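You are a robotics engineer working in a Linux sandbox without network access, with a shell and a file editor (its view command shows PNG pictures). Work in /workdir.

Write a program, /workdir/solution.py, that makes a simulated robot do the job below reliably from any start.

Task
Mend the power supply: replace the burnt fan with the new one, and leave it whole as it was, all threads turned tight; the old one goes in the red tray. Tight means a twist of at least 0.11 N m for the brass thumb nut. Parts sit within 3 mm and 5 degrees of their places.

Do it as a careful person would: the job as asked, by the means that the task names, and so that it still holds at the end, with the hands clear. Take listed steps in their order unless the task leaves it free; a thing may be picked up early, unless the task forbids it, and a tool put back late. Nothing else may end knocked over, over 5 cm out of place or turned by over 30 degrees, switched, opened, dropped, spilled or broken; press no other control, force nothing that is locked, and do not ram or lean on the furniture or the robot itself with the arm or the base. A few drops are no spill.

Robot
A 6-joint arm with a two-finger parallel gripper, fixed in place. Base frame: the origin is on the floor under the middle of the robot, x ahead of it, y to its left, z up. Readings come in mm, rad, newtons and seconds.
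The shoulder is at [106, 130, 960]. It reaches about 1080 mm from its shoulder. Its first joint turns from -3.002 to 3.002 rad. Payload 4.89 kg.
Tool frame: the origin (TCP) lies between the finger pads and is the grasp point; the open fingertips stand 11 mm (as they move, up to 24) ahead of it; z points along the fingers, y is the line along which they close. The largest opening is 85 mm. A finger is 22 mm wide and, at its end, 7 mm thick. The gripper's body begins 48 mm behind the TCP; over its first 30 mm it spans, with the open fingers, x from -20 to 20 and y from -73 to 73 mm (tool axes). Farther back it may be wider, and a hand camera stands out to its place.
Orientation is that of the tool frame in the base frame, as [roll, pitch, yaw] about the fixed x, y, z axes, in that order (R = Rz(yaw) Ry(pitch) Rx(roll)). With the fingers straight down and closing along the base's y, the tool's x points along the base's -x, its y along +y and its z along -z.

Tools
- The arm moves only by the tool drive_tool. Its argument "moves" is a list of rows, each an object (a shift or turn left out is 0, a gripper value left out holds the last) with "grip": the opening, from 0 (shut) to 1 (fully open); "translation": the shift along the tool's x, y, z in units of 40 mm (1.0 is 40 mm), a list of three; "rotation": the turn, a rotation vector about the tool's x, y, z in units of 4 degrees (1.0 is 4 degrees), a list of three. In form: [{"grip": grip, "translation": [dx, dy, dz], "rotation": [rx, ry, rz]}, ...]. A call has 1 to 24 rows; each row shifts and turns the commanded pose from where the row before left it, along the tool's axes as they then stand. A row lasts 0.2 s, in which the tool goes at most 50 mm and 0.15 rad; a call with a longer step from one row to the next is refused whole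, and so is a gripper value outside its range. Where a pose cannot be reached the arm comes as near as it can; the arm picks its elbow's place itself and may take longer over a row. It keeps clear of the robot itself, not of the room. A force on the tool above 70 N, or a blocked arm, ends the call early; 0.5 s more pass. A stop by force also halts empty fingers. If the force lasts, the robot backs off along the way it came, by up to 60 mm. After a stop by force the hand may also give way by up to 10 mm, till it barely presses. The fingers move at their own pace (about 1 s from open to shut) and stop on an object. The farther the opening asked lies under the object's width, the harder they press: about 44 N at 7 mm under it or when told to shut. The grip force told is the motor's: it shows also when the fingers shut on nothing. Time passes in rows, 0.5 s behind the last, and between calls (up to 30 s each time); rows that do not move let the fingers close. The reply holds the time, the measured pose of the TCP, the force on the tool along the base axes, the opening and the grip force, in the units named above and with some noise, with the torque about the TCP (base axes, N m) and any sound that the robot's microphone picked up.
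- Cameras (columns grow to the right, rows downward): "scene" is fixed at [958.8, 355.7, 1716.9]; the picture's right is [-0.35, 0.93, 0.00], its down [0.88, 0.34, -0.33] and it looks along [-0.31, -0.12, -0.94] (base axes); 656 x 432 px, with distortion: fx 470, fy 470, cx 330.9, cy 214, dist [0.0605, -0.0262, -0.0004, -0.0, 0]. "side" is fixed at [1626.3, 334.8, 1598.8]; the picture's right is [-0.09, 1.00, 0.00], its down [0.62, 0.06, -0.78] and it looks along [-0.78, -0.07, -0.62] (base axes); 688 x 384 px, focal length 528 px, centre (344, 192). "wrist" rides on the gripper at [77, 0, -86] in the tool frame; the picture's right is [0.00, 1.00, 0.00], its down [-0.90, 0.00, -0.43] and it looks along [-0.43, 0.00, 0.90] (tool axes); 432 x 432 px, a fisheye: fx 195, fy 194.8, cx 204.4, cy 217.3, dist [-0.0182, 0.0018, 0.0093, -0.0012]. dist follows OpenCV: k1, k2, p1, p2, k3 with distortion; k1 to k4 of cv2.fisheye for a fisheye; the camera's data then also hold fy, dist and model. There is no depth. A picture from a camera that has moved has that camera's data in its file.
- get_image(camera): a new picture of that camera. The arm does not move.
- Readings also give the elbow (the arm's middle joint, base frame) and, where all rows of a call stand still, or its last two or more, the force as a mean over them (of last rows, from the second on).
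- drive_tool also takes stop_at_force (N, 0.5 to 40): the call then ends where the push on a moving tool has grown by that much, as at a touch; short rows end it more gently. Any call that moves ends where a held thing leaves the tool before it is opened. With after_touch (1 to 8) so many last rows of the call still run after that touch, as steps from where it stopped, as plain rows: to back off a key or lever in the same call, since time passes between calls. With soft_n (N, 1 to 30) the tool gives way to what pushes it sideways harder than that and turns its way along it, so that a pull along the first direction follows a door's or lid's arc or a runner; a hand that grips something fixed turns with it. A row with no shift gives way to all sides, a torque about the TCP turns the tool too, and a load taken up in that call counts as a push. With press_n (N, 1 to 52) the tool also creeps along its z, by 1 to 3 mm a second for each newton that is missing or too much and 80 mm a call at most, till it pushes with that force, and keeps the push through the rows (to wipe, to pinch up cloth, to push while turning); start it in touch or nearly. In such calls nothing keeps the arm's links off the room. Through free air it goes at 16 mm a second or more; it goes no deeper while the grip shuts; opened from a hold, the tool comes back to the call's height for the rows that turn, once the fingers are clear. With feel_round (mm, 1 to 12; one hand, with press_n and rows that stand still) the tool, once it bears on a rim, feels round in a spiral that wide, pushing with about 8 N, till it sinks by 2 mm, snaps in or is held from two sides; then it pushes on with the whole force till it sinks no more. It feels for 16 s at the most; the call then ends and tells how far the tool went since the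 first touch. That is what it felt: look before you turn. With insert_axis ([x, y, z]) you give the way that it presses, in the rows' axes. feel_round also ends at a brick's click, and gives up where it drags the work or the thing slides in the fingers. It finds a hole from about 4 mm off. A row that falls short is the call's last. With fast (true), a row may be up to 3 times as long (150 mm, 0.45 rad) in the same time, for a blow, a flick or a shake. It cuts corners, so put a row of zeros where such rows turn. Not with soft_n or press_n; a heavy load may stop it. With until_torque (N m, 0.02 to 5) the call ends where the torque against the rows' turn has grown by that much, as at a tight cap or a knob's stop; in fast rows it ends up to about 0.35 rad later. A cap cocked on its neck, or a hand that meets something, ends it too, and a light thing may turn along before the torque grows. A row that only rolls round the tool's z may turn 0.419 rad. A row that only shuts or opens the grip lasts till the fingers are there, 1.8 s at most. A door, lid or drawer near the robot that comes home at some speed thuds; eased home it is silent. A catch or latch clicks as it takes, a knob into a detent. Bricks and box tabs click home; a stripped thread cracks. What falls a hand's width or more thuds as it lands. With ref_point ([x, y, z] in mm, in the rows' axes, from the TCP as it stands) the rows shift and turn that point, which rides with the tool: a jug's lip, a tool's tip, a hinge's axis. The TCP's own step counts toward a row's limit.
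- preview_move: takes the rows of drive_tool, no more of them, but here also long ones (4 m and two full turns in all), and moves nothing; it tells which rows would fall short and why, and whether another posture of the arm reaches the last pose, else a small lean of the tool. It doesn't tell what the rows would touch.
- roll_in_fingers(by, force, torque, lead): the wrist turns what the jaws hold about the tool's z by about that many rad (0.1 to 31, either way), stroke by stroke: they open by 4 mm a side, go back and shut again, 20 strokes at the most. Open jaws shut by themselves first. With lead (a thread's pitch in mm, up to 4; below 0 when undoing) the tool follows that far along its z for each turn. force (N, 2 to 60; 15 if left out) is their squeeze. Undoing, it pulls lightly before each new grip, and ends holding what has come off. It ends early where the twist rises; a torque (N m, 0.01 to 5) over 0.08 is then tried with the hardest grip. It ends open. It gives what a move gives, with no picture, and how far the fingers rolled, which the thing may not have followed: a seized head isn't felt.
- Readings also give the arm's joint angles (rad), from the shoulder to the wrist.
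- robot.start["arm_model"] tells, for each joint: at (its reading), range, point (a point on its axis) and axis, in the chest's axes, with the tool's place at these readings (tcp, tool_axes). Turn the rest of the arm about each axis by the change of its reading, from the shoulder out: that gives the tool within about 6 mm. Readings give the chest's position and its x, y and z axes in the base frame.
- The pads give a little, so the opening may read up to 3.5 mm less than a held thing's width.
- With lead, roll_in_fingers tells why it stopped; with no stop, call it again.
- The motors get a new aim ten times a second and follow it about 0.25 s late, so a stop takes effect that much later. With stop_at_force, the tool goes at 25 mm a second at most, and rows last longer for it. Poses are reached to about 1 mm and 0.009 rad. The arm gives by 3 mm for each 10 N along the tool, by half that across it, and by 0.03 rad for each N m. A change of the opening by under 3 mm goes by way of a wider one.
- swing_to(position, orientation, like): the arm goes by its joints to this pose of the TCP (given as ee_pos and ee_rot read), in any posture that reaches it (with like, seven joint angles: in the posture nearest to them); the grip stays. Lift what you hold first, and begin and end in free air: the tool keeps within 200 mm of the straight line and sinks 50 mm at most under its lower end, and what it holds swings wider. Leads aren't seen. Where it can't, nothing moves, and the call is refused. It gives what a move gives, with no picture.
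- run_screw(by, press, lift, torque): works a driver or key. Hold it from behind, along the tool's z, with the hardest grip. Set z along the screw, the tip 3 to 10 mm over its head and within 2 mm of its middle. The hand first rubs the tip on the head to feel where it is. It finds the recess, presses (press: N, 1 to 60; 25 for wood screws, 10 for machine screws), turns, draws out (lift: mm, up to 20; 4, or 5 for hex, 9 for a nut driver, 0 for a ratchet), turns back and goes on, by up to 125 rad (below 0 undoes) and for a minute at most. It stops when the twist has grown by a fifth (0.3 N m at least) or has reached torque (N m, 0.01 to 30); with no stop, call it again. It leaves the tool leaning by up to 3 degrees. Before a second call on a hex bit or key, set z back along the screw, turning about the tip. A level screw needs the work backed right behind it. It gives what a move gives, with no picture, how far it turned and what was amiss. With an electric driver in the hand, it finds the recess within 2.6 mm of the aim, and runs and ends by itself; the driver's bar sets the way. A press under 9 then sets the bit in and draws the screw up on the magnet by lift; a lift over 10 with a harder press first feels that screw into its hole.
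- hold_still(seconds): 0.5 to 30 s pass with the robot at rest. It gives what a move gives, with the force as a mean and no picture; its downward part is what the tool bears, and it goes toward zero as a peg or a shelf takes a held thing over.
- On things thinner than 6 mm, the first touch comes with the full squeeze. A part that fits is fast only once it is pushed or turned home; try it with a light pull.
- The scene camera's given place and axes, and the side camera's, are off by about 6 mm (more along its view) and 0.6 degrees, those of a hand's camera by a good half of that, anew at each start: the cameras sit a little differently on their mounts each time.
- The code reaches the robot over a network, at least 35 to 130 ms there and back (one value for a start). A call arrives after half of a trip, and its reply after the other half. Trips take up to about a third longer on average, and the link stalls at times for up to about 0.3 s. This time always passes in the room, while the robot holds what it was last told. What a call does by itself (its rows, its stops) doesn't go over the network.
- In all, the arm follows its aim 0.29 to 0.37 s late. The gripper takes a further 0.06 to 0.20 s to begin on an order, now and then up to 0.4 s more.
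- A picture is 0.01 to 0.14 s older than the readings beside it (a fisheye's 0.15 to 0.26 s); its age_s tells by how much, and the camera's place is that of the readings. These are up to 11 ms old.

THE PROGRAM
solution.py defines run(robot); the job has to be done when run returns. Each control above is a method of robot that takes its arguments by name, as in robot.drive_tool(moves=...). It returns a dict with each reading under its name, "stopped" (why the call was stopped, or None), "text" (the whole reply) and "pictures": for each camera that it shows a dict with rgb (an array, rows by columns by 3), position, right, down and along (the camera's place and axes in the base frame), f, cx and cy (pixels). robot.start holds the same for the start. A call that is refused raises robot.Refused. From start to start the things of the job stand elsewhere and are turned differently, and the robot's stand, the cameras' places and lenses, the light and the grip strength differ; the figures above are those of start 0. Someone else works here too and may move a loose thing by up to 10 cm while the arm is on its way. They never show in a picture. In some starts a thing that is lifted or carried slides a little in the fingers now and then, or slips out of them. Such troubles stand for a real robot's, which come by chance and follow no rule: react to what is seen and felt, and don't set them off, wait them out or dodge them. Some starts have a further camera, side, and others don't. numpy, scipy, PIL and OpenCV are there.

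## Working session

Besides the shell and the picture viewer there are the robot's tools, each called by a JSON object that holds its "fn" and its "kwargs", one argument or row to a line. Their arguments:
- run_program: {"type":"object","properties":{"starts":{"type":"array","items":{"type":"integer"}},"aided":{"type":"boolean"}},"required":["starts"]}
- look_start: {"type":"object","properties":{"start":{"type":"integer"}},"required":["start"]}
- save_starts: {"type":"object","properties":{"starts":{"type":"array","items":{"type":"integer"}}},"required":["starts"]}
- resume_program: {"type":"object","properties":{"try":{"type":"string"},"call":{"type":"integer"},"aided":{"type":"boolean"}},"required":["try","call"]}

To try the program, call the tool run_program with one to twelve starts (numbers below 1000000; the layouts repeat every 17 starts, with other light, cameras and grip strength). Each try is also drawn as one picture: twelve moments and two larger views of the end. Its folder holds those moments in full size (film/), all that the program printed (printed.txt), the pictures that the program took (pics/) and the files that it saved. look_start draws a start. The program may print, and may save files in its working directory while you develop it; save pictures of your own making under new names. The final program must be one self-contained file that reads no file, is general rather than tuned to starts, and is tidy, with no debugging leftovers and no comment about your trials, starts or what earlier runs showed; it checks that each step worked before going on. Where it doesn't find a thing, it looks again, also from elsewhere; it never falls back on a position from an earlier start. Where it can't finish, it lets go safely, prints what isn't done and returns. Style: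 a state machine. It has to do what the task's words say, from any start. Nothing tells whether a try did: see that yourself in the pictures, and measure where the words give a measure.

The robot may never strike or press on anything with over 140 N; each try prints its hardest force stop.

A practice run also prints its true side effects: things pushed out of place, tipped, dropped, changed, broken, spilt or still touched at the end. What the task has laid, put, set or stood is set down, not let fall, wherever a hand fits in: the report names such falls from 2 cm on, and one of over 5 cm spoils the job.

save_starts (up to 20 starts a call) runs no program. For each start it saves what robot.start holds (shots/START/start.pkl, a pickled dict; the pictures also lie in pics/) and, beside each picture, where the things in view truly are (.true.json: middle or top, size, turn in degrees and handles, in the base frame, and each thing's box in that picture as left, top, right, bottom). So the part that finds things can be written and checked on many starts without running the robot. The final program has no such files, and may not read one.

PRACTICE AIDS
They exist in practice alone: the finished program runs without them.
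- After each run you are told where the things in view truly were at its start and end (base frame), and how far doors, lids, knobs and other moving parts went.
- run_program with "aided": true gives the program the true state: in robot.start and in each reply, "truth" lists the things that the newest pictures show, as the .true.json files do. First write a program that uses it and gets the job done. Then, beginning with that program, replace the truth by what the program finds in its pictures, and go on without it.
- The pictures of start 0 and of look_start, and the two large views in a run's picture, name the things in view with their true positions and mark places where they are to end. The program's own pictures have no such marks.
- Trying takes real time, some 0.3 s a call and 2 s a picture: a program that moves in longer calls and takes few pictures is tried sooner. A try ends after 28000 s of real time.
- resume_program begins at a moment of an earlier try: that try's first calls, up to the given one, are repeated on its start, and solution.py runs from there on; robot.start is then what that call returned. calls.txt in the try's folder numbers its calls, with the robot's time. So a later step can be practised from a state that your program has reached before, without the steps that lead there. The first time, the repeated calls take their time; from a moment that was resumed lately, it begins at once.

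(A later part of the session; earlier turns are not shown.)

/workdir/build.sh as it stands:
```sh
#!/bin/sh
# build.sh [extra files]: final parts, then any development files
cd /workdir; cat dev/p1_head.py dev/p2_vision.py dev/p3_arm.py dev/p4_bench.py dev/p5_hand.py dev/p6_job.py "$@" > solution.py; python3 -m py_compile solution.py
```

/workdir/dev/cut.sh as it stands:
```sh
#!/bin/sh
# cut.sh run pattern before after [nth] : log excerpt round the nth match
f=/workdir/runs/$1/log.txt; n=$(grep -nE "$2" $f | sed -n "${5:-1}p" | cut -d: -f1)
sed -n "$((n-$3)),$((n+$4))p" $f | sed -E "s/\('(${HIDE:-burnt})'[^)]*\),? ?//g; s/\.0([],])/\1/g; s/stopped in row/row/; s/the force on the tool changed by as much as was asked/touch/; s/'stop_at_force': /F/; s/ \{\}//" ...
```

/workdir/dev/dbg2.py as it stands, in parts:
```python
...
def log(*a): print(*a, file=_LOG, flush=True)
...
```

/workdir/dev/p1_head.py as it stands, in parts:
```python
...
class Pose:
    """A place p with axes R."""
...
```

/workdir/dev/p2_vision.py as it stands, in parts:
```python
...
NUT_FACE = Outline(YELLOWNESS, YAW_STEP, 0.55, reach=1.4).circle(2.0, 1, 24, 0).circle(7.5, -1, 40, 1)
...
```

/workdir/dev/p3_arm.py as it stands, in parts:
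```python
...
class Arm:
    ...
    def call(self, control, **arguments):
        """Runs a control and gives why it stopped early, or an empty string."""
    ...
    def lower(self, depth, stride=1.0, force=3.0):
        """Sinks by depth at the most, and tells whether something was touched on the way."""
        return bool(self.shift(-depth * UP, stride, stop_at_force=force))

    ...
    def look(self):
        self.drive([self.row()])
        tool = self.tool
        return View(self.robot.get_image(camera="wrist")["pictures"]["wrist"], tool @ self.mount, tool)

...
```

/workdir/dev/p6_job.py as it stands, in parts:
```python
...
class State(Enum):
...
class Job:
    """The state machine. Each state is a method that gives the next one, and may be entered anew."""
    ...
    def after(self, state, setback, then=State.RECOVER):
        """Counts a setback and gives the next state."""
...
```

```bash
cd /workdir; for s in 1 3 6 7 8 10 11 12 13 14 19; do echo "=== $s"; python3 - <<EOF
import re
L=open('runs/014_start$s/log.txt').read().split('\n')
on=False
for i,l in enumerate(L):
    if l.startswith('STATE'):
        on = l.startswith('STATE fit') and 'nut' in l
        if on: print(l); blk=[]
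        if l.startswith('STATE tighten'):
            print('   ', L[i+1][:250])
    if on:
        if 'NUT_FACE [2]' in l or 'match NUT_FACE 0' in l: print('   ',l.strip()[:150])
        if "'stop_at_force': 3" in l or "'stop_at_force': 6" in l or 'press_n' in l: print('   ', re.sub(r'stopped in row','row',l.strip())[:170])
EOF
done 2>&1 | cut -c1-175 | head -150
```

```text
=== 1
STATE fit outer thumb nut 654.3
    fit NUT_FACE [2] [732.18 534.82 862.92] 132.4 tilt 0.1 share 0.48 tool [-0.13  0.   13.88]
    match NUT_FACE 0 [(0.68, [732.0, 535.0, 863.0]), (0.66, [732.0, 535.0, 864.0])] OK tint 0.17
    fit NUT_FACE [2] [773.77 486.26 865.12] 132.4 tilt 0.2 share 0.75 tool [-0.13 -0.   13.88]
    match NUT_FACE 0 [(0.83, [774.0, 486.0, 865.0]), (0.81, [774.0, 486.0, 866.0])] OK tint 0.17
    . 682.9 drive 16 {'stop_at_force': 3.0} [773.3, 486.7, 855.8] [3.141, 0.005, 2.313] F [-0.2, -0.4, -0.4] Tz -0.01 w 15.3 49.7 j7 1.274 row 12: the force on the tool chang
      . 745.0 roll_ 0 {'by': 31.0, 'lead': np.float64(0.7), 'torque': 0.12} [773.4, 486.2, 853.9] [-3.14, 0.011, 0.909] F [0.5, -0.4, 0.9] Tz 0.03 w 23.4 0.0 j7 2.676  fingers
STATE fit inner thumb nut 859.3
    fit NUT_FACE [2] [698.97 503.16 861.97] 132.0 tilt 0.1 share 0.58 tool [-0.08 -0.   14.83]
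    match NUT_FACE 0 [(0.66, [699.0, 503.0, 862.0]), (0.64, [699.0, 503.0, 861.0])] OK tint 0.17
    fit NUT_FACE [2] [716.55 489.31 864.3 ] 132.0 tilt 0.4 share 0.69 tool [-0.08  0.   14.7 ]
    match NUT_FACE 0 [(0.66, [717.0, 489.0, 864.0]), (0.63, [717.0, 489.0, 865.0])] OK tint 0.17
    . 888.8 drive 16 {'stop_at_force': 3.0} [717.8, 488.6, 856.5] [-3.141, -0.01, 2.304] F [-0.8, 0.0, -4.3] Tz -0.02 w 15.1 49.1 j7 1.309 row 9: the force on the tool change
      . 907.5 roll_ 0 {'by': 31.0, 'lead': np.float64(0.7), 'torque': 0.12} [720.4, 491.0, 859.5] [3.138, 0.005, -1.883] F [-0.6, 0.5, 0.0] Tz 0.01 w 0.1 39.4 j7 -0.784 the gr
      . 948.9 drive 17 {} [797.2, 429.9, 950.1] [-3.14, 0.003, 2.307] F [0.5, 0.3, 0.2] Tz 0.02 w 27.0 0.0 j7 1.206  
      . 977.9 drive 4 {} [797.8, 428.4, 877.4] [-3.14, 0.0, 2.299] F [-1.0, 0.0, 0.8] Tz 0.03 w 26.9 0.1 j7 1.211  
      . 999.0 drive 5 {} [797.6, 426.8, 877.1] [3.138, -0.007, 2.299] F [0.4, 0.4, 0.6] Tz 0.03 w 26.9 0.0 j7 1.208  
      . 1014.0 drive 5 {} [797.7, 428.9, 879.0] [-3.136, 0.002, 2.291] F [0.0, 0.1, 0.1] Tz 0.01 w 26.9 0.1 j7 1.22  
      . 1030.6 drive 5 {} [797.5, 427.7, 879.5] [3.138, 0.002, 2.29] F [-0.5, -0.2, -0.1] Tz -0.01 w 26.9 0.1 j7 1.218  
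      . 1044.6 drive 5 {} [796.2, 424.5, 877.5] [3.136, -0.008, 2.291] F [0.6, -0.7, 0.1] Tz 0.02 w 26.6 0.1 j7 1.211  
      . 1068.9 drive 4 {} [797.1, 426.8, 877.5] [-3.142, 0.002, 2.283] F [0.4, -0.1, 0.1] Tz 0.0 w 27.0 0.1 j7 1.225  
      . 1088.5 drive 5 {} [796.1, 427.0, 878.2] [-3.14, 0.0, 2.288] F [-0.7, -0.2, -0.3] Tz 0.01 w 26.9 0.2 j7 1.22  
      . 1107.1 drive 5 {} [798.5, 427.4, 878.0] [3.136, -0.002, 2.294] F [0.6, -0.6, 0.9] Tz 0.02 w 26.5 0.0 j7 1.215  
=== 3
STATE fit outer thumb nut 627.7
    fit NUT_FACE [2] [602.47 586.34 864.12] 148.0 tilt 0.0 share 0.61 tool [ 0.63  0.   12.98]
    match NUT_FACE 0 [(0.69, [602.0, 586.0, 864.0]), (0.66, [602.0, 586.0, 863.0])] OK tint 0.22
    fit NUT_FACE [2] [653.82 551.21 865.31] 148.5 tilt 0.4 share 0.88 tool [ 0.64  0.   12.7 ]
    match NUT_FACE 0 [(0.83, [654.0, 551.0, 865.0]), (0.8, [654.0, 551.0, 864.0])] OK tint 0.22
    . 662.7 drive 16 {'stop_at_force': 3.0} [655.9, 551.5, 855.3] [-3.138, 0.002, 2.592] F [-0.9, 0.1, -1.7] Tz 0.02 w 14.9 42.0 j7 1.131 row 12: the force on the tool change
      . 726.0 roll_ 0 {'by': 31.0, 'lead': np.float64(0.7), 'torque': 0.12} [655.5, 551.6, 852.9] [-3.13, 0.011, 1.016] F [-0.7, 0.1, 0.2] Tz 0.0 w 24.1 0.0 j7 2.705  fingers 
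STATE fit inner thumb nut 852.3
    fit NUT_FACE [2] [580.65 548.2  864.23] 148.5 tilt 0.1 share 0.58 tool [ 0.16  0.   13.47]
    match NUT_FACE 0 [(0.65, [581.0, 548.0, 864.0]), (0.65, [581.0, 548.0, 865.0])] OK tint 0.22
    fit NUT_FACE [2] [600.33 538.23 863.83] 148.6 tilt 0.2 share 0.67 tool [ 0.16  0.   13.68]
    match NUT_FACE 0 [(0.64, [600.0, 538.0, 865.0]), (0.63, [600.0, 538.0, 864.0])] OK tint 0.23
    . 880.8 drive 16 {'stop_at_force': 3.0} [600.3, 538.2, 855.7] [-3.138, 0.005, 2.585] F [1.0, -2.2, -0.9] Tz 0.03 w 15.2 42.3 j7 1.166 row 13: the force on the tool change
      . 943.7 roll_ 0 {'by': 31.0, 'lead': np.float64(0.7), 'torque': 0.12} [600.1, 537.7, 854.0] [-3.127, 0.002, 1.187] F [-1.3, -0.5, -0.2] Tz -0.02 w 23.4 0.2 j7 2.559  fin
=== 6
STATE fit outer thumb nut 734.0
    fit NUT_FACE [2] [924.85 -97.77 862.58] 51.5 tilt 0.2 share 0.47 tool [-0.15 -0.   15.52]
    match NUT_FACE 0 [(0.62, [925.0, -98.0, 863.0]), (0.6, [925.0, -98.0, 864.0])] OK tint 0.17
    fit NUT_FACE [2] [ 882.88 -146.37  863.9 ] 51.5 tilt 0.3 share 0.58 tool [-0.15  0.   14.9 ]
    match NUT_FACE 0 [(0.74, [883.0, -146.0, 864.0]), (0.73, [883.0, -146.0, 863.0])] OK tint 0.17
    . 769.8 drive 16 {'stop_at_force': 3.0} [883.3, -147.8, 856.2] [-3.137, 0.005, 0.899] F [-0.8, 0.7, -1.7] Tz 0.02 w 14.9 41.0 j7 1.904 row 14: the force on the tool chang
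      . 830.7 roll_ 0 {'by': 31.0, 'lead': np.float64(0.7), 'torque': 0.12} [883.8, -147.7, 853.5] [-3.127, -0.002, 0.21] F [0.1, 0.7, 0.1] Tz -0.01 w 23.1 0.0 j7 2.59  finger
STATE fit inner thumb nut 947.2
    fit NUT_FACE [2] [890.47 -72.83 864.55] 51.0 tilt 0.0 share 0.52 tool [-0.04  0.   13.65]
    match NUT_FACE 0 [(0.6, [890.0, -73.0, 864.0]), (0.6, [890.0, -73.0, 865.0])] OK tint 0.18
    fit NUT_FACE [2] [874.7  -93.62 864.28] 51.0 tilt 0.1 share 0.64 tool [-0.04 -0.   13.92]
    match NUT_FACE 0 [(0.66, [875.0, -94.0, 864.0]), (0.65, [875.0, -94.0, 865.0])] OK tint 0.19
    . 974.9 drive 16 {'stop_at_force': 3.0} [876.4, -90.7, 854.6] [-3.138, 0.007, 0.89] F [-2.5, 0.6, -0.9] Tz 0.01 w 15.0 40.9 j7 1.979 row 15: the force on the tool changed
      . 1036.0 roll_ 0 {'by': 31.0, 'lead': np.float64(0.7), 'torque': 0.12} [876.4, -90.7, 851.8] [-3.127, 0.003, 0.19] F [-0.5, -0.8, -0.8] Tz -0.01 w 23.1 0.1 j7 2.674  fin
=== 7
STATE fit outer thumb nut 839.7
    fit NUT_FACE [2] [609.62 582.07 863.65] 124.7 tilt 0.1 share 0.67 tool [ 0.08 -0.   12.95]
    match NUT_FACE 0 [(0.73, [610.0, 582.0, 864.0]), (0.72, [610.0, 582.0, 863.0])] OK tint 0.18
    fit NUT_FACE [2] [645.63 530.31 866.83] 124.7 tilt 0.4 share 0.73 tool [ 0.08  0.   12.97]
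    match NUT_FACE 0 [(0.62, [646.0, 530.0, 866.0]), (0.6, [646.0, 530.0, 867.0])] OK tint 0.20
    . 863.3 drive 16 {'stop_at_force': 3.0} [645.3, 530.5, 856.8] [-3.14, -0.002, 2.177] F [-0.5, 0.2, -0.6] Tz -0.01 w 15.2 39.7 j7 1.531 row 8: the force on the tool change
      . 923.5 roll_ 0 {'by': 31.0, 'lead': np.float64(0.7), 'torque': 0.12} [645.2, 530.3, 854.3] [-3.131, 0.0, 1.135] F [0.7, 0.2, 0.3] Tz 0.0 w 23.1 0.2 j7 2.571  fingers ro
STATE fit inner thumb nut 1036.3
    fit NUT_FACE [2] [573.95 560.77 865.31] 124.7 tilt 0.4 share 0.75 tool [ 0.54  0.   12.89]
    match NUT_FACE 0 [(0.79, [574.0, 561.0, 865.0]), (0.76, [574.0, 561.0, 864.0])] OK tint 0.19
    fit NUT_FACE [2] [588.81 539.05 864.42] 125.2 tilt 0.1 share 0.66 tool [ 0.54  0.   13.08]
    match NUT_FACE 0 [(0.76, [589.0, 539.0, 865.0]), (0.73, [589.0, 539.0, 864.0])] OK tint 0.18
    . 1076.4 drive 16 {'stop_at_force': 3.0} [590.2, 539.2, 858.0] [3.14, 0.0, 2.176] F [-0.9, -0.2, -0.5] Tz 0.03 w 15.0 40.2 j7 1.581 row 6: the force on the tool changed b
    . 1079.0 drive 10 {'stop_at_force': 6} [590.0, 538.9, 855.7] [-3.142, 0.0, 2.176] F [-2.5, -0.7, 0.3] Tz -0.01 w 15.0 39.2 j7 1.581 row 10: the force on the tool changed 
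      . 1139.3 roll_ 0 {'by': 31.0, 'lead': np.float64(0.7), 'torque': 0.12} [589.3, 539.6, 854.1] [3.131, 0.002, 1.126] F [0.2, -0.4, -0.1] Tz 0.0 w 23.1 0.0 j7 2.637  finger
=== 8
STATE fit outer thumb nut 661.9
    fit NUT_FACE [2] [725.01 444.7  864.01] 126.6 tilt 0.3 share 0.62 tool [-0.64 -0.   14.49]
    match NUT_FACE 0 [(0.71, [725.0, 445.0, 864.0]), (0.69, [725.0, 445.0, 863.0])] OK tint 0.20
    fit NUT_FACE [2] [760.07 389.73 865.63] 127.0 tilt 0.2 share 0.7 tool [-0.64 -0.   14.37]
    match NUT_FACE 0 [(0.75, [760.0, 390.0, 866.0]), (0.72, [760.0, 390.0, 865.0])] OK tint 0.21
    . 685.6 drive 16 {'stop_at_force': 3.0} [758.8, 391.7, 857.1] [-3.14, -0.003, 2.208] F [-0.1, -1.6, -1.6] Tz 0.0 w 15.3 44.2 j7 1.276 row 11: the force on the tool change
      . 748.1 roll_ 0 {'by': 31.0, 'lead': np.float64(0.7), 'torque': 0.12} [758.5, 391.3, 856.1] [3.131, -0.002, 0.804] F [0.2, -0.6, -0.1] Tz -0.01 w 23.2 0.1 j7 2.683  fing
STATE fit inner thumb nut 860.0
    fit NUT_FACE [2] [688.86 419.08 864.75] 126.9 tilt 0.2 share 0.5 tool [ 0.28  0.   13.65]
    match NUT_FACE 0 [(0.64, [689.0, 419.0, 865.0]), (0.62, [689.0, 419.0, 866.0])] OK tint 0.19
    fit NUT_FACE [2] [701.96 399.99 864.95] 126.5 tilt 0.3 share 0.62 tool [ 0.28 -0.   13.85]
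    match NUT_FACE 0 [(0.67, [702.0, 400.0, 865.0]), (0.66, [702.0, 400.0, 866.0])] OK tint 0.20
    . 887.6 drive 16 {'stop_at_force': 3.0} [703.2, 399.0, 856.5] [3.136, -0.001, 2.216] F [0.4, 1.2, -1.2] Tz 0.01 w 15.0 44.1 j7 1.302 row 11: the force on the tool changed
      . 949.3 roll_ 0 {'by': 31.0, 'lead': np.float64(0.7), 'torque': 0.12} [702.3, 400.1, 855.8] [3.127, -0.005, 0.813] F [0.3, 0.4, -0.8] Tz -0.05 w 23.0 0.0 j7 2.71  finger
=== 10
STATE fit outer thumb nut 762.7
    fit NUT_FACE [2] [704.94 591.13 863.35] 131.1 tilt 0.5 share 0.5 tool [-0.67 -0.   14.15]
    match NUT_FACE 0 [(0.65, [705.0, 591.0, 863.0]), (0.63, [705.0, 591.0, 864.0])] OK tint 0.19
    fit NUT_FACE [2] [743.56 540.44 863.52] 130.7 tilt 0.2 share 0.8 tool [-0.67 -0.   14.18]
    match NUT_FACE 0 [(0.69, [744.0, 540.0, 864.0]), (0.67, [744.0, 540.0, 863.0])] OK tint 0.21
    . 801.8 drive 16 {'stop_at_force': 3.0} [744.2, 542.8, 855.5] [-3.134, 0.001, 2.281] F [0.9, -1.2, -1.8] Tz -0.01 w 15.1 49.6 j7 1.377 row 11: the force on the tool chang
      . 864.8 roll_ 0 {'by': 31.0, 'lead': np.float64(0.7), 'torque': 0.12} [744.8, 541.4, 854.1] [-3.123, 0.003, 1.068] F [-0.6, -0.1, -0.1] Tz 0.02 w 23.1 0.1 j7 2.585  fing
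STATE fit inner thumb nut 976.0
    fit NUT_FACE [2] [672.26 560.74 864.3 ] 130.5 tilt 0.3 share 0.59 tool [ 0.58 -0.   13.4 ]
    match NUT_FACE 0 [(0.68, [672.0, 561.0, 864.0]), (0.65, [672.0, 561.0, 865.0])] OK tint 0.18
    fit NUT_FACE [2] [687.86 545.94 865.13] 130.9 tilt 0.3 share 0.67 tool [ 0.58 -0.   13.38]
    match NUT_FACE 0 [(0.69, [688.0, 546.0, 865.0]), (0.67, [688.0, 546.0, 866.0])] OK tint 0.21
    . 1004.1 drive 16 {'stop_at_force': 3.0} [688.2, 545.0, 854.9] [3.14, 0.0, 2.276] F [-1.2, -1.8, 0.6] Tz 0.01 w 15.1 49.7 j7 1.417 row 11: the force on the tool changed b
      . 1065.8 roll_ 0 {'by': 31.0, 'lead': np.float64(0.7), 'torque': 0.12} [688.0, 545.1, 852.7] [-3.129, 0.004, 1.066] F [-0.5, -0.2, 0.3] Tz 0.0 w 22.6 0.1 j7 2.625  finge
=== 11
STATE fit outer thumb nut 648.1
    match NUT_FACE 0 [(0.55, [575.0, 550.0, 865.0]), (0.54, [575.0, 550.0, 866.0])] NONE tint 0.18
    fit NUT_FACE [2] [633.49 524.7  864.85] 157.1 tilt 0.3 share 0.52 tool [-0.15 -0.   13.55]
    match NUT_FACE 0 [(0.78, [633.0, 525.0, 864.0]), (0.78, [633.0, 525.0, 865.0])] OK tint 0.19
    . 677.6 drive 16 {'stop_at_force': 3.0} [633.4, 523.8, 856.6] [-3.137, 0.003, 2.751] F [1.1, -2.0, -0.2] Tz 0.03 w 15.2 46.1 j7 0.96 row 12: the force on the tool changed
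      . 739.8 roll_ 0 {'by': 31.0, 'lead': np.float64(0.7), 'torque': 0.12} [632.7, 525.2, 857.8] [3.142, 0.0, 0.997] F [-0.7, 1.0, -0.1] Tz -0.01 w 23.2 0.0 j7 2.714  fingers
STATE fit inner thumb nut 862.9
    fit NUT_FACE [2] [557.41 511.08 864.65] 158.5 tilt 0.1 share 0.52 tool [-0.11  0.   12.45]
    match NUT_FACE 0 [(0.65, [557.0, 511.0, 865.0]), (0.63, [557.0, 511.0, 866.0])] OK tint 0.18
    match NUT_FACE 0 [(0.54, [578.0, 505.0, 867.0]), (0.54, [578.0, 505.0, 866.0])] NONE tint 0.17
    . 904.0 drive 16 {'stop_at_force': 3.0} [579.9, 503.3, 858.3] [-3.138, -0.002, 2.758] F [-0.1, 0.5, 0.4] Tz 0.01 w 15.0 45.5 j7 0.967 row 8: the force on the tool changed
    . 906.7 drive 10 {'stop_at_force': 6} [579.7, 503.3, 856.0] [-3.137, -0.002, 2.758] F [-0.6, -0.4, 4.7] Tz -0.02 w 15.0 45.5 j7 0.967
    . 911.4 drive 24 {'press_n': 8, 'feel_round': 3} [577.1, 498.9, 856.4] [3.133, 0.005, 2.758] F [-1.4, -1.6, -0.9] Tz -0.02 w 15.0 45.7 j7 0.963 row 21: it sank and bears 
STATE fit inner thumb nut 914.0
    fit NUT_FACE [2] [576.64 498.66 865.9 ] 154.3 tilt 0.2 share 0.39 tool [-0.11  0.   12.6 ]
    match NUT_FACE 0 [(0.57, [577.0, 499.0, 866.0]), (0.56, [577.0, 499.0, 867.0])] OK tint 0.17
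    . 932.5 drive 16 {'stop_at_force': 3.0} [577.4, 498.4, 855.9] [-3.135, 0.002, 2.703] F [0.4, -0.3, 0.4] Tz -0.03 w 15.0 45.5 j7 1.019 row 8: the force on the tool changed
    . 934.7 drive 10 {'stop_at_force': 6} [577.4, 498.4, 855.9] [-3.135, 0.0, 2.702] F [-0.9, 0.6, -0.3] Tz -0.02 w 15.0 45.9 j7 1.019 row 8: the force on the tool changed by
    . 939.9 drive 24 {'press_n': 8, 'feel_round': 3} [575.3, 496.0, 855.7] [3.136, 0.007, 2.695] F [-1.7, -3.4, 1.3] Tz 0.0 w 15.0 45.3 j7 1.026 row 24: it sank and bears aga
      . 1002.2 roll_ 0 {'by': 31.0, 'lead': np.float64(0.7), 'torque': 0.12} [576.2, 495.9, 854.5] [3.126, 0.005, 1.126] F [-0.5, -0.1, 0.2] Tz 0.03 w 23.3 0.2 j7 2.597  finge
=== 12
STATE fit outer thumb nut 673.1
    fit NUT_FACE [2] [571.53 553.34 864.16] 107.9 tilt 0.6 share 0.67 tool [-0.13 -0.   13.24]
    match NUT_FACE 0 [(0.76, [572.0, 553.0, 865.0]), (0.75, [572.0, 553.0, 864.0])] OK tint 0.18
    fit NUT_FACE [2] [589.49 491.16 865.06] 107.8 tilt 0.4 share 0.77 tool [-0.12 -0.   13.14]
    match NUT_FACE 0 [(0.85, [589.0, 491.0, 865.0]), (0.84, [589.0, 491.0, 864.0])] OK tint 0.18
    . 701.0 drive 16 {'stop_at_force': 3.0} [588.5, 491.6, 855.5] [-3.14, 0.003, 1.885] F [0.3, -0.5, 1.7] Tz 0.01 w 15.0 41.0 j7 1.82 row 16: the force on the tool changed b
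      . 763.7 roll_ 0 {'by': 31.0, 'lead': np.float64(0.7), 'torque': 0.12} [589.1, 491.3, 854.3] [-3.127, 0.0, 1.026] F [1.3, -0.3, 0.4] Tz 0.01 w 23.1 0.0 j7 2.674  fingers 
STATE fit inner thumb nut 878.3
    fit NUT_FACE [2] [529.36 538.24 865.36] 107.8 tilt 0.1 share 0.47 tool [ 0.12  0.   12.54]
    match NUT_FACE 0 [(0.68, [529.0, 538.0, 865.0]), (0.65, [529.0, 538.0, 866.0])] OK tint 0.17
    fit NUT_FACE [2] [538.13 516.85 865.44] 108.3 tilt 0.2 share 0.59 tool [ 0.12  0.   12.66]
    match NUT_FACE 0 [(0.71, [538.0, 517.0, 866.0]), (0.69, [538.0, 517.0, 867.0])] OK tint 0.17
    . 909.1 drive 16 {'stop_at_force': 3.0} [537.8, 516.3, 855.1] [3.136, 0.002, 1.89] F [-0.2, -1.7, 0.6] Tz 0.02 w 15.3 40.6 j7 1.885 row 10: the force on the tool changed 
      . 971.5 roll_ 0 {'by': 31.0, 'lead': np.float64(0.7), 'torque': 0.12} [538.0, 516.1, 853.8] [-3.136, 0.012, 1.199] F [0.2, 0.4, -0.1] Tz 0.02 w 23.2 0.1 j7 2.576  finger
=== 13
STATE fit outer thumb nut 661.8
    fit NUT_FACE [2] [720.95 520.7  863.54] 155.0 tilt 0.4 share 0.47 tool [ 0.35  0.   14.06]
    match NUT_FACE 0 [(0.58, [721.0, 521.0, 863.0]), (0.57, [721.0, 521.0, 864.0])] OK tint 0.17
    fit NUT_FACE [2] [775.7  490.08 865.72] 155.0 tilt 0.3 share 0.72 tool [ 0.36 -0.   12.98]
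    match NUT_FACE 0 [(0.79, [776.0, 490.0, 866.0]), (0.77, [776.0, 490.0, 867.0])] OK tint 0.19
    . 699.2 drive 16 {'stop_at_force': 3.0} [777.9, 489.1, 855.0] [-3.138, 0.002, 2.705] F [0.5, 0.6, 0.2] Tz 0.02 w 15.1 46.6 j7 0.881 row 13: the force on the tool changed 
      . 764.3 roll_ 0 {'by': 31.0, 'lead': np.float64(0.7), 'torque': 0.12} [777.4, 489.1, 852.8] [-3.131, -0.004, 0.96] F [0.2, -0.6, -1.2] Tz 0.01 w 24.0 0.1 j7 2.621  finge
STATE fit inner thumb nut 883.5
    fit NUT_FACE [2] [702.   477.75 863.89] 152.9 tilt 0.2 share 0.42 tool [-0.46  0.   14.31]
    match NUT_FACE 0 [(0.62, [702.0, 478.0, 864.0]), (0.62, [702.0, 478.0, 863.0])] OK tint 0.17
    fit NUT_FACE [2] [722.4  465.65 863.02] 152.9 tilt 0.2 share 0.48 tool [-0.46 -0.   14.28]
    match NUT_FACE 0 [(0.65, [722.0, 466.0, 863.0]), (0.64, [722.0, 466.0, 862.0])] OK tint 0.17
    . 919.7 drive 16 {'stop_at_force': 3.0} [720.6, 466.4, 856.5] [-3.138, 0.003, 2.669] F [0.6, -2.7, -3.5] Tz 0.01 w 15.3 46.3 j7 0.922 row 12: the force on the tool change
```

```bash
cd /workdir; HIDE='burnt|new f' W=330 sh dev/cut.sh 014_start1 "STATE fit inner" 0 50
```

```text
STATE fit inner thumb nut 859.3
  . 860.5 drive 2 [751.1, 445.1, 877.6] [3.14, 0.003, 2.302] F [-0.1, 0, -0.5] Tz 0.01 w 26.8 0.1 j7 1.248  
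  . 861.3 drive 1 [751.6, 445.3, 877.5] [3.14, 0.001, 2.302] F [-0.3, 0.2, 0.2] Tz 0.01 w 26.8 0.0 j7 1.248  
  # shot 45 [('power', [717, 519, 791], -48, 0), ('blue ', [746, 488, 822], -48, 0), ('brass', [699, 504, 804], 132, 0), ('brass', [773, 486, 832], 88, 0), ]
    fit NUT_FACE [0, 1, 5] [698.71 504.1  809.73] -48.0 tilt 0.0 share 0.8 tool [79.15 -0.21 67.69]
    match NUT_FACE 30 [(0.91, [698, 504, 810]), (0.36, [705, 534, 810])] OK tint 0.26
  . 862.3 drive 1 [751.6, 445.3, 877.5] [3.14, 0.001, 2.302] F [-0.4, 0.2, 0.4] Tz 0.0 w 26.8 0.0 j7 1.248  
  . 863.8 drive 4 [698.9, 505.6, 879.1] [3.14, 0.003, 2.302] F [-1, 0, 0.3] Tz 0.02 w 26.8 0.1 j7 1.344  
  . 866.6 drive 11 {F8.0} [699.5, 503.1, 825.1] [3.14, 0.001, 2.302] F [-0.2, 1, -0.1] Tz 0.0 w 26.8 0.2 j7 1.34  
  . 867.5 drive 1 [698.7, 503.9, 824.3] [3.14, 0.001, 2.302] F [1.3, 0.7, 0.3] Tz -0.02 w 26.8 0.1 j7 1.342  
  . 869.0 drive 1 [698.6, 504.1, 824.4] [3.14, 0, 2.304] F [0.1, -0.6, 0.4] Tz 0.01 w 15.1 49.1 j7 1.339  
  . 871.8 drive 11 {F8.0} [698.9, 503.2, 877] [3.14, 0, 2.304] F [0.2, 0.4, -0.7] Tz 0.03 w 15.1 48.6 j7 1.339  
  . 872.7 drive 1 [698.9, 503.2, 876.8] [3.14, 0, 2.304] F [0.1, -0.3, -0.1] Tz -0.03 w 15.1 48.9 j7 1.339  
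  # shot 46 [('power', [717, 519, 791], -48, 0), ('blue ', [746, 488, 822], -48, 0), ('brass', [699, 503, 857], 131, 1), ('brass', [773, 486, 832], 88, 0), ]
    fit NUT_FACE [2] [698.97 503.16 861.97] 132.0 tilt 0.1 share 0.58 tool [-0.08 -0.   14.83]
    match NUT_FACE 0 [(0.66, [699, 503, 862]), (0.64, [699, 503, 861])] OK tint 0.17
  . 875.3 drive 5 [797.4, 430.5, 877.2] [3.14, 0, 2.304] F [-0.6, -0.1, 0.6] Tz 0.0 w 15.1 48.5 j7 1.208  
  . 877.0 drive 1 [797.7, 429.6, 877.4] [3.14, -0.001, 2.304] F [0.1, 0.7, -0.2] Tz 0.02 w 15.1 48.7 j7 1.206  
  # shot 47 [('power', [717, 519, 791], -48, 0), ('blue ', [746, 488, 822], -48, 0), ('brass', [798, 430, 857], 131, 1), ('brass', [773, 486, 832], 88, 0), ]
    fit GUARD_FACE [0, 1, 5] [745.75 487.54 825.73] -48.0 tilt 0.0 share 0.74 tool [77.77  0.09 51.75]
    match GUARD_FACE 40 [(0.71, [746, 487, 826]), (0.16, [720, 510, 826])] OK tint 2.08
  . 878.6 drive 4 [716.4, 489.7, 879.3] [-3.135, -0.001, 2.304] F [-0.6, 0.5, -0.6] Tz -0.03 w 15.1 48.6 j7 1.312  
  . 879.5 drive 1 [716.6, 489.4, 879] [-3.135, -0.003, 2.304] F [0, 0.5, -0.8] Tz 0.0 w 15.1 48.8 j7 1.312  
  # shot 48 [('power', [717, 519, 791], -48, 0), ('blue ', [746, 488, 822], -48, 0), ('brass', [716, 489, 859], 131, 0), ('brass', [773, 486, 832], 88, 0), ]
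    fit NUT_FACE [2] [716.55 489.31 864.3 ] 132.0 tilt 0.4 share 0.69 tool [-0.08  0.   14.7 ]
    match NUT_FACE 0 [(0.66, [717, 489, 864]), (0.63, [717, 489, 865])] OK tint 0.17
  . 881.0 drive 4 {F8.0} [718, 488.6, 861.4] [3.14, -0.002, 2.304] F [-0.4, -0.1, -0.2] Tz -0.01 w 15.1 49.1 j7 1.311  
  . 881.9 drive 1 [718, 488.7, 861.5] [3.14, 0, 2.304] F [-0.2, -1.6, 0.2] Tz 0.01 w 15.1 48.4 j7 1.311  
  . 882.8 drive 1 [718, 488.7, 861.5] [3.14, 0, 2.304] F [0.6, 0.1, 0.2] Tz -0.01 w 15.1 48.1 j7 1.311  
  . 883.6 drive 1 [717.1, 488.3, 861.7] [3.14, 0, 2.304] F [-0.4, -0.6, -1.1] Tz 0.01 w 15.1 49.4 j7 1.311  
  . 884.5 drive 1 [717.5, 489.4, 861.2] [3.138, -0.009, 2.304] F [0.2, -0.5, 0.4] Tz 0.0 w 15.1 48.9 j7 1.311  
  . 885.5 drive 1 [717.2, 488.6, 861.1] [3.138, -0.009, 2.304] F [0.5, -0.1, -1] Tz 0.02 w 15.1 48.7 j7 1.309  
  . 886.4 drive 1 [717.9, 488.7, 861.2] [3.138, -0.009, 2.304] F [-0.1, 0.6, 0.6] Tz -0.01 w 15.1 49.0 j7 1.309  
  . 888.8 drive 16 {F3.0} [717.8, 488.6, 856.5] [-3.141, -0.01, 2.304] F [-0.8, 0, -4.3] Tz -0.02 w 15.1 49.1 j7 1.309 row 9: touch 
STATE tighten inner thumb nut 888.8
  . 907.5 roll_ 0 {'by': 31, 'lead': np.float64(0.7), 'torque': 0.12} [720.4, 491, 859.5] [3.138, 0.005, -1.883] F [-0.6, 0.5, 0] Tz 0.01 w 0.1 39.4 j7 -0.784 the grip shut on nothing fingers rolled: 1.047 | strokes: 1
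  . 909.0 drive 4 {F8.0} [720.1, 490.8, 878.5] [3.138, 0.005, -1.883] F [-0.1, 0.4, 0.1] Tz -0.02 w 0.1 39.4 j7 -0.784  
  . 913.1 drive 17 [769.9, 430.8, 947.6] [3.14, -0.002, 2.301] F [0.3, 0.3, 0.2] Tz 0.04 w 0.1 39.3 j7 1.225  
  . 914.0 drive 1 [769.9, 430.8, 947.5] [3.14, 0, 2.302] F [-1.2, -0.5, 0.2] Tz 0.04 w 0.1 39.7 j7 1.223  
  # shot 49 [('power', [718, 519, 791], -49, 0), ('blue ', [746, 487, 822], -49, 0), ('brass', [718, 507, 808], -47, 117), ('brass', [774, 485, 832], 87, 0), ]
    search NUT_FACE 200 [(0.78, [795, 485, 762]), (0.53, [745, 465, 762]), (0.53, [719, 513, 762]), (0.53, [754, 471, 762])]
    search NUT_FACE 200 [(0.86, [782, 485, 810]), (0.57, [709, 576, 810]), (0.56, [747, 474, 810]), (0.5, [719, 508, 810])]
    search NUT_FACE 200 [(0.83, [788, 485, 786]), (0.55, [707, 585, 786]), (0.55, [751, 473, 786]), (0.53, [720, 510, 786])]
    search NUT_FACE 200 [(0.87, [776, 486, 830]), (0.58, [745, 474, 830]), (0.57, [709, 568, 830]), (0.51, [743, 503, 830])]
    search NUT_FACE 200 [(0.88, [774, 486, 838]), (0.59, [743, 475, 838]), (0.54, [710, 566, 838]), (0.51, [742, 502, 838])]
  . 918.0 drive 16 [417.6, 350, 1059.7] [-3.14, 0, 3.138] F [-0.7, 0.5, -0.3] Tz 0.01 w 0.1 39.7 j7 0.508  
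    search NUT_FACE 700 [(0.82, [796, 478, 762]), (0.72, [186, 357, 762]), (0.65, [894, 877, 762]), (0.63, [305, 323, 762])]
    search NUT_FACE 700 [(0.81, [782, 483, 810]), (0.75, [201, 368, 810]), (0.67, [315, 334, 810]), (0.64, [874, 862, 810])]
    search NUT_FACE 700 [(0.82, [789, 480, 786]), (0.73, [193, 362, 786]), (0.66, [311, 329, 786]), (0.65, [884, 870, 786])]
    search NUT_FACE 700 [(0.83, [775, 484, 830]), (0.75, [209, 372, 830]), (0.7, [320, 340, 830]), (0.64, [866, 855, 830])]
    search NUT_FACE 700 [(0.83, [773, 485, 838]), (0.77, [211, 374, 838]), (0.7, [320, 342, 838]), (0.64, [863, 853, 838])]
```

```bash
cd /workdir; ls runs/014_start1 runs/014_start1/film; grep -nE " (88[5-9]|90[0-9])\.[0-9]" runs/014_start1/calls.txt | cut -c1-200; head -5 runs/014_start1/calls.txt | cut -c1-200; cat dev/e8.py dev/mount0.py; for s in 1 3 6 7 8 10 11 12 13 14 19; do grep -E "roll_ .*'by': 31" runs/014_start$s/log.txt | sed -E 's/.*fingers rolled: ([0-9.]+) \| strokes: ([0-9]+).*/\1(\2)/' | tr '\n' ' '; echo; done
```

```text
runs/014_start1:
calls.txt
film
film.png
log.txt
pics
printed.txt
shots.pkl
solution.py
states.pkl

runs/014_start1/film:
00_0s.png
01_15s.png
02_40s.png
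03_121s.png
04_240s.png
05_349s.png
06_500s.png
07_594s.png
08_745s.png
09_908s.png
10_992s.png
11_1122s.png
277:277 885.5 s drive_tool
278:278 886.4 s drive_tool
279:279 888.8 s drive_tool
280:280 907.5 s roll_in_fingers
281:281 909.0 s drive_tool
1 0.1 s get_image
2 8.9 s drive_tool
3 9.8 s drive_tool
4 9.8 s get_image
5 15.0 s drive_tool
def run(robot):
    robot.start.setdefault('arm_model', ARM_MODEL); robot.start['pictures'] = {'wrist': robot.get_image(camera='wrist')['pictures']['wrist']}
    arm = Arm(robot); arm.mount = MOUNT0
    seat = Pose.level([778.3, 462.9, 798], np.radians(-21.4))
    yaw = seat.yaw + np.pi
    arm.move(Pose.downward([*arm.tool.p[:2], 880], arm.tool.yaw), 10)
    arm.move(Pose.downward(seat.at([20, 0, 82]), yaw), 10)
    v = arm.look()
    (a, p), = search(v, GUARD_FACE, seat.p + 28 * UP, 12)
    p, q = fit(v, p.facing(seat.yaw), GUARD_FACE); log('guard', p.p, np.degrees(p.yaw), a, q)
    seat = p.raised(-28)
    def hold():
        v = arm.look()
        (a, p), = search(v, NUT_FACE, v.tool.at([0, 0, 15]), 8)
        p1, q = fit(v, p, NUT_FACE, [0, 1]); p2, q2 = fit(v, p, NUT_FACE, [0, 1, 2])
        log('hold', v.tool.local(p1.p), round(q, 2), v.tool.local(p2.p), round(q2, 2), a)
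        return v.tool.local(p1.p)
    h = hold()
    low = np.array([h[0], h[1], 27])
    rel = lambda: seat.local(arm.tool.at(low)) - (-20, -20, 0)
    def trial(off, feel=0):
        t = Pose.downward([0, 0, 0], yaw); t.p = seat.at([-20 + off[0], -20 + off[1], 38]) - t.R @ low
        arm.move(t, 10); arm.settle(t, low)
        before = rel()
        touched = arm.lower(10, 0.5, 3)
        log('TRIAL', off, 'before', before, 'touched', touched, 'after', rel(), np.round(arm.reading['ft_force'], 1))
        arm.look()
        if feel:
            arm.drive([arm.row()] * 24, press_n=8, feel_round=feel)
            log('FELT', rel(), arm.reading['stopped']); arm.look()
    def back():
        arm.shift(8 * UP, 2)
    for off, feel in [((0, 0), 0), ((0.8, 0), 0), ((0, 1.5), 0), ((0, 2.5), 3), ((0, 0), 3)]:
        trial(off, feel); back()
    hold()
    trial((0, 0))
    for k in range(6):
        why = arm.call('roll_in_fingers', by=12.0, lead=0.7, torque=0.16, force=15)
        log('ROLL', why, rel()); arm.look()
        if why: break
    arm.shift(30 * UP, 10); arm.look()
MOUNT0 = Pose([78.28147943832384, -1.8392839862676444, -90.14437432535223], np.array([[0.0010207808984821604, -0.903701748393028, -0.4281613106736082], [0.9999900040642531, -0.0009413723919116942, 0.004370994119802826], [-0.0043531342654343184, -0.42816149262796216, 0.9036917541134605]]))
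ARM_MODEL = {'at': [-0.33772, 0.09634, 0.0, 1.58877, 1.68564, 1.57062, -0.33807], 'range': [[-2.96706, 2.96706], [-1.65806, 1.95477], [0.0, 0.0], [0.03491, 2.86234], [-1.15192, 4.76475], [-2.96706, 2.96706], [-3.05433, 3.05433]], 'point': [[60.0, 0.0, 0.0], [105.7, 130.2, 0.0], [105.7, 130.2, 0.0], [100.9, -6.9, 423.0], [468.4, -136.0, 378.3], [510.4, -16.1, 378.3], [604.8, -49.3, 278.3]], 'axis': [[0.0, 0.0, 1.0], [0.3313, 0.9435, 0.0], [0.0, 0.0, 0.0], [0.3313, 0.9435, 0.0], [-0.3313, -0.9435, 0.0], [-0.9435, 0.3313, -0.0005], [0.0005, 0.0, -1.0]], 'slides': [False, False, False, False, False, False, False], 'tcp': [604.9, -49.3, 136.3], 'tool_axes': [[-1.0, -0.0003, -0.0005], [-0.0003, 1.0, 0.0], [0.0005, 0.0, -1.0]]}
17.104(6) 15.708(6) 4.887(4) 1.047(1) 
17.279(7) 15.708(6) 4.852(4) 17.104(6) 15.708(6) 4.852(4) 
16.406(6) 15.708(6) 5.323(4) 16.406(6) 14.12(7) 
16.755(6) 15.708(6) 5.376(4) 16.755(6) 15.708(6) 5.376(4) 
17.104(6) 15.708(6) 4.869(4) 17.104(6) 15.708(6) 4.869(4) 
16.93(6) 15.708(6) 5.288(4) 16.93(6) 15.708(6) 4.852(4) 
17.453(7) 15.708(6) 6.318(5) 17.279(7) 15.708(6) 4.904(4) 
16.581(6) 15.708(6) 5.253(4) 16.406(6) 15.708(6) 5.253(4) 
17.453(7) 15.708(6) 1.361(2) 17.453(7) 15.708(6) 6.301(5) 
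17.453(7) 15.708(6) 4.677(4) 17.279(7) 15.708(6) 2.321(4) 0.314(2) 
17.104(6) 15.708(6) 4.852(4) 17.104(6) 15.708(6) 4.852(4) 
```

```bash
cd /workdir; cat > dev/mkres.py <<'EOF'
"""mkres.py RUN TIME > dev/res.py : a helper that rebuilds the Job as it was at the last state change before TIME"""
import pickle, sys, base64
run, t = sys.argv[1], float(sys.argv[2])
f = open(f'/workdir/runs/{run}/states.pkl', 'rb'); last = None
while True:
    try: s = pickle.load(f)
    except EOFError: break
    if s['time'] <= t: last = s
import numpy as np
def plain(o):
    if isinstance(o, np.ndarray): return o.tolist()
    if isinstance(o, np.generic): return o.item()
    if isinstance(o, dict): return {k: plain(v) for k, v in o.items()}
    if isinstance(o, (list, tuple)): return [plain(v) for v in o]
    return o
print('_S =', repr(plain(last)))
print('''
def restored(robot):
    s = _S; P = lambda p: p and Pose(p[0], np.array(p[1]))
    robot.start.setdefault('arm_model', s['model']); robot.start['pictures'] = {'wrist': robot.get_image(camera='wrist')['pictures']['wrist']}
    job = Job(robot); b = job.bench
    job.arm.mount, job.arm.calibrated, b.vantage = P(s['mount']), True, P(s['vantage'])
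    by = {t.name: t for t in (b.supply, b.tray, *b.parts)}
    for n, (top, known, home, spot) in s['things'].items():
        t = by[n]; t.top, t.known = P(top), known
        if isinstance(t, Part): t.home, t.spot = home and tuple(home), spot and tuple(spot)
    b.stack = [by[n] for n in s['stack']]; job.part = by.get(s['part']); job.discarded = s['discarded']; job.parked = {by[n] for n in s['parked']}
    job.twists = {by[k]: v for k, v in s['twists'].items()}; job.turns.update({by[k]: v for k, v in s['turns'].items()})
    job.hand.part, job.hand.hold, job.hand.origin = by.get(s['held']), P(s['hold']), P(s['origin'])
    return job
def go_on(job, state):
    while state is not State.DONE:
        try: state = getattr(job, state.name.lower())()
        except (Setback, ValueError) as setback: state = job.after(state, setback)
''')
print(last['time'], last['part'], last['held'], last['stack'], file=sys.stderr)
EOF
python3 dev/mkres.py 014_start1 889 > dev/res.py
cat > dev/e10.py <<'EOF'
def run(robot):
    job = restored(robot); arm = job.arm
    log(robot.start['text'])
    arm.look(); log(arm.truth)
    robot.get_image(camera='scene')
    try: robot.get_image(camera='side')
    except Exception as e: log(e)
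    arm.call('hold_still', seconds=1.0); log(arm.reading['text'])
    arm.call('roll_in_fingers', by=1.0, lead=0.7, torque=0.12); log(arm.reading['text'])
    arm.look()
    arm.call('roll_in_fingers', by=3.0, lead=0.7, torque=0.12); log(arm.reading['text'])
    arm.look()
EOF
./build.sh dev/dbg2.py dev/res.py dev/e10.py
```

```text
888.8 inner thumb nut inner thumb nut ['new fan', 'fan guard', 'outer thumb nut', 'inner thumb nut']
```

View /workdir/runs/014_start1/film/09_908s.png

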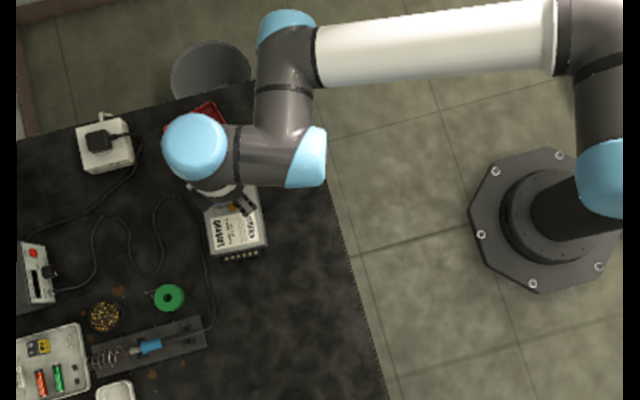

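{"fn": "resume_program", "kwargs": {
  "try": "014_start1",
  "call": 279,
  "aided": true
}}

```text
start 1: the program ran to its end; ended at 924 s after 12 calls; force stops 0; side effects: none; picture: runs/015_start1/film.png
truly, at the start (base frame, mm): power supply module middle [717.0, 519.0, 791.0], turned -48.0 degrees; new fan middle [497.0, 603.0, 760.0], turned -44.0 degrees; blue fan guard middle [745.0, 488.0, 822.0], turned -48.0 degrees; brass thumb nut middle [717.0, 490.0, 832.0], turned -48.0 degrees; brass thumb nut middle [773.0, 487.0, 832.0], turned -48.0 degrees; burnt fan middle [745.0, 488.0, 808.0], turned -48.0 degrees; red tray top [855.0, 419.0, 754.0], turned -29.0 degrees
truly, at the end (base frame, mm): power supply module middle [718.0, 519.0, 791.0], turned -49.0 degrees; new fan middle [746.0, 488.0, 808.0], turned -139.0 degrees; blue fan guard middle [746.0, 487.0, 822.0], turned -49.0 degrees; brass thumb nut middle [717.0, 489.0, 836.0], turned -96.0 degrees; brass thumb nut middle [774.0, 485.0, 832.0], turned 87.0 degrees; burnt fan middle [855.0, 416.0, 764.0], turned 62.0 degrees; red tray top [855.0, 419.0, 754.0], turned -29.0 degrees; red tray middle [855.0, 419.0, 761.0], turned -29.0 degrees; iron cord middle [822.0, 650.0, 755.0]; solder reel middle [752.0, 713.0, 761.0], turned 45.0 degrees; soldering iron middle [723.0, 787.0, 789.0], turned 45.0 degrees; soldering station plug middle [997.0, 523.0, 792.0], turned -45.0 degrees; soldering station cord middle [969.0, 599.0, 765.0]; iron stand middle [731.0, 795.0, 779.0], turned -45.0 degrees; brass wool tip cleaner middle [826.0, 786.0, 763.0], turned -45.0 degrees; station power switch middle [979.0, 747.0, 809.0], turned to -12.0 degrees (shut -12.0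, open 12.0)
truly, parts that move: station power switch turns from -12 (shut) to 12 (open) degrees: -12 at the start, -12 to -12 on the way, -12 at the end; temperature dial turns from -125 (shut) to 125 (open) degrees: -125 at the start, -125 to -125 on the way, -125 at the end; top grey drawer unit drawer slides from 0 (shut) to 455 (open) mm: 0 at the start, 0 to 0 on the way, 0 at the end
```

```bash
cd /workdir; cut -c1-420 runs/015_start1/log.txt; ls runs/015_start1/pics
```

```text
time: 888.8
ee_pos: [718.0, 488.7, 856.4]
ee_rot: [3.141, -0.01, 2.304]
ft_force: [-0.9, -0.6, -5.0]
wrist_torque: [0.02, 0.02, 0.0]
width: 15.3
grasp_force: 49.2
joint angles: [0.471, 0.911, 0.0, 0.976, 1.885, 1.56, 1.309]
elbow: [357.3, 157.6, 1220.2]
joints allow a turn about the tool's z of: [1.745, -4.363]
chest position: [-0.1, -0.1, 960.0]
chest axes: [[1.0, 0.0, -0.0001], [0.0, 1.0, 0.0], [0.0001, 0.0, 1.0]]
stopped in row 9: the force on the tool changed by as much as was asked; the commanded pose now lies on the row's line, as far along as the tool got
  . 889.7 drive 1 {} [718.3, 489.1, 858.7] [3.138, -0.009, 2.304] F [0.5, 0.0, 0.6] Tz 0.0 w 15.3 49.2 j7 1.309  
  # shot 0 [('power', [718.0, 519.0, 791.0], -49.0, 0), ('new f', [746.0, 488.0, 808.0], -139.0, 0), ('blue ', [746.0, 487.0, 822.0], -49.0, 0), ('brass', [718.0, 490.0, 838.0], 132.0, 0), ('brass', [774.0, 485.0, 832.0], 87.0, 0), ('burnt', [855.0, 416.0, 764.0], 62.0, 0)]
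[{'name': 'power supply module', 'centre': [718.0, 519.0, 791.0], 'size': [164.0, 100.0, 83.0], 'yaw': -49.0, 'tilt': 0, 'foot_top_z': [750.0, 833.0]}, {'name': 'new fan', 'centre': [746.0, 488.0, 808.0], 'size': [50.0, 50.0, 20.0], 'yaw': -139.0, 'tilt': 0, 'foot_top_z': [798.0, 818.0]}, {'name': 'blue fan guard', 'centre': [746.0, 487.0, 822.0], 'size': [50.0, 50.0, 8.0], 'yaw': -49.0, 'tilt': 0, 'foot_top_z': [818
  . 891.5 hold_ 0 {'seconds': 1.0} [718.2, 489.1, 858.6] [3.138, -0.009, 2.304] F [0.3, -0.6, 0.1] Tz 0.04 w 15.3 48.5 j7 1.309  
time: 891.5
ee_pos: [718.2, 489.1, 858.6]
ee_rot: [3.138, -0.009, 2.304]
ft_force: [0.3, -0.6, 0.1]
mean force: [0.07, -0.24, 0.09]
wrist_torque: [0.0, 0.01, 0.04]
width: 15.3
grasp_force: 48.5
joint angles: [0.471, 0.909, 0.0, 0.974, 1.883, 1.56, 1.309]
elbow: [356.5, 162.8, 1220.8]
chest position: [-0.1, -0.1, 960.0]
chest axes: [[1.0, 0.0, 0.0], [0.0, 1.0, 0.0], [0.0, 0.0, 1.0]]
  . 897.9 roll_ 0 {'by': 1.0, 'lead': 0.7, 'torque': 0.12} [717.4, 488.6, 858.3] [-3.133, -0.003, 1.304] F [-0.2, 0.0, -0.1] Tz 0.0 w 23.0 0.0 j7 2.311  fingers rolled: 0.995 | strokes: 1
time: 897.9
ee_pos: [717.4, 488.6, 858.3]
ee_rot: [-3.133, -0.003, 1.304]
ft_force: [-0.2, 0.0, -0.1]
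mean force: [-0.05, 0.15, -0.05]
wrist_torque: [0.03, -0.01, 0.0]
width: 23.0
grasp_force: 0.0
joint angles: [0.473, 0.909, 0.0, 0.972, 1.88, 1.562, 2.311]
elbow: [356.5, 162.8, 1220.8]
chest position: [-0.1, -0.1, 960.0]
chest axes: [[1.0, 0.0, 0.0], [0.0, 1.0, 0.0], [0.0, 0.0, 1.0]]
fingers rolled: 0.995
strokes: 1
  . 898.7 drive 1 {} [717.4, 488.6, 858.3] [-3.133, -0.003, 1.304] F [0.9, 0.4, 0.2] Tz 0.01 w 23.0 0.1 j7 2.311  
  # shot 1 [('power', [718.0, 519.0, 791.0], -49.0, 0), ('new f', [746.0, 488.0, 808.0], -139.0, 0), ('blue ', [746.0, 487.0, 822.0], -49.0, 0), ('brass', [717.0, 489.0, 836.0], 75.0, 0), ('brass', [774.0, 485.0, 832.0], 87.0, 0), ('burnt', [855.0, 416.0, 764.0], 62.0, 0)]
  . 923.2 roll_ 0 {'by': 3.0, 'lead': 0.7, 'torque': 0.12} [717.5, 489.6, 858.0] [-3.141, -0.005, 1.443] F [-0.1, -0.8, 0.2] Tz 0.01 w 23.0 0.0 j7 2.173  fingers rolled: 3.002 | strokes: 3
time: 923.2
ee_pos: [717.5, 489.6, 858.0]
ee_rot: [-3.141, -0.005, 1.443]
ft_force: [-0.1, -0.8, 0.2]
mean force: [-0.09, -0.01, -0.02]
wrist_torque: [-0.03, 0.03, 0.01]
width: 23.0
grasp_force: 0.0
joint angles: [0.475, 0.908, 0.0, 0.979, 1.89, 1.567, 2.173]
elbow: [354.1, 161.5, 1222.0]
chest position: [-0.1, -0.1, 960.0]
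chest axes: [[1.0, 0.0, 0.0], [0.0, 1.0, 0.0], [0.0, 0.0, 1.0]]
fingers rolled: 3.002
strokes: 3
  . 924.0 drive 1 {} [717.5, 489.6, 858.0] [-3.141, -0.005, 1.443] F [-0.4, -0.1, 0.6] Tz 0.02 w 23.0 0.0 j7 2.173  
  # shot 2 [('power', [718.0, 519.0, 791.0], -49.0, 0), ('new f', [746.0, 488.0, 808.0], -139.0, 0), ('blue ', [746.0, 487.0, 822.0], -49.0, 0), ('brass', [717.0, 489.0, 836.0], -96.0, 0), ('brass', [774.0, 485.0, 832.0], 87.0, 0), ('burnt', [855.0, 416.0, 764.0], 62.0, 0)]
308_wrist.json
308_wrist.png
310_wrist.json
310_wrist.png
311_scene.json
311_scene.png
312_side.json
312_side.png
316_wrist.json
316_wrist.png
319_wrist.json
319_wrist.png
```

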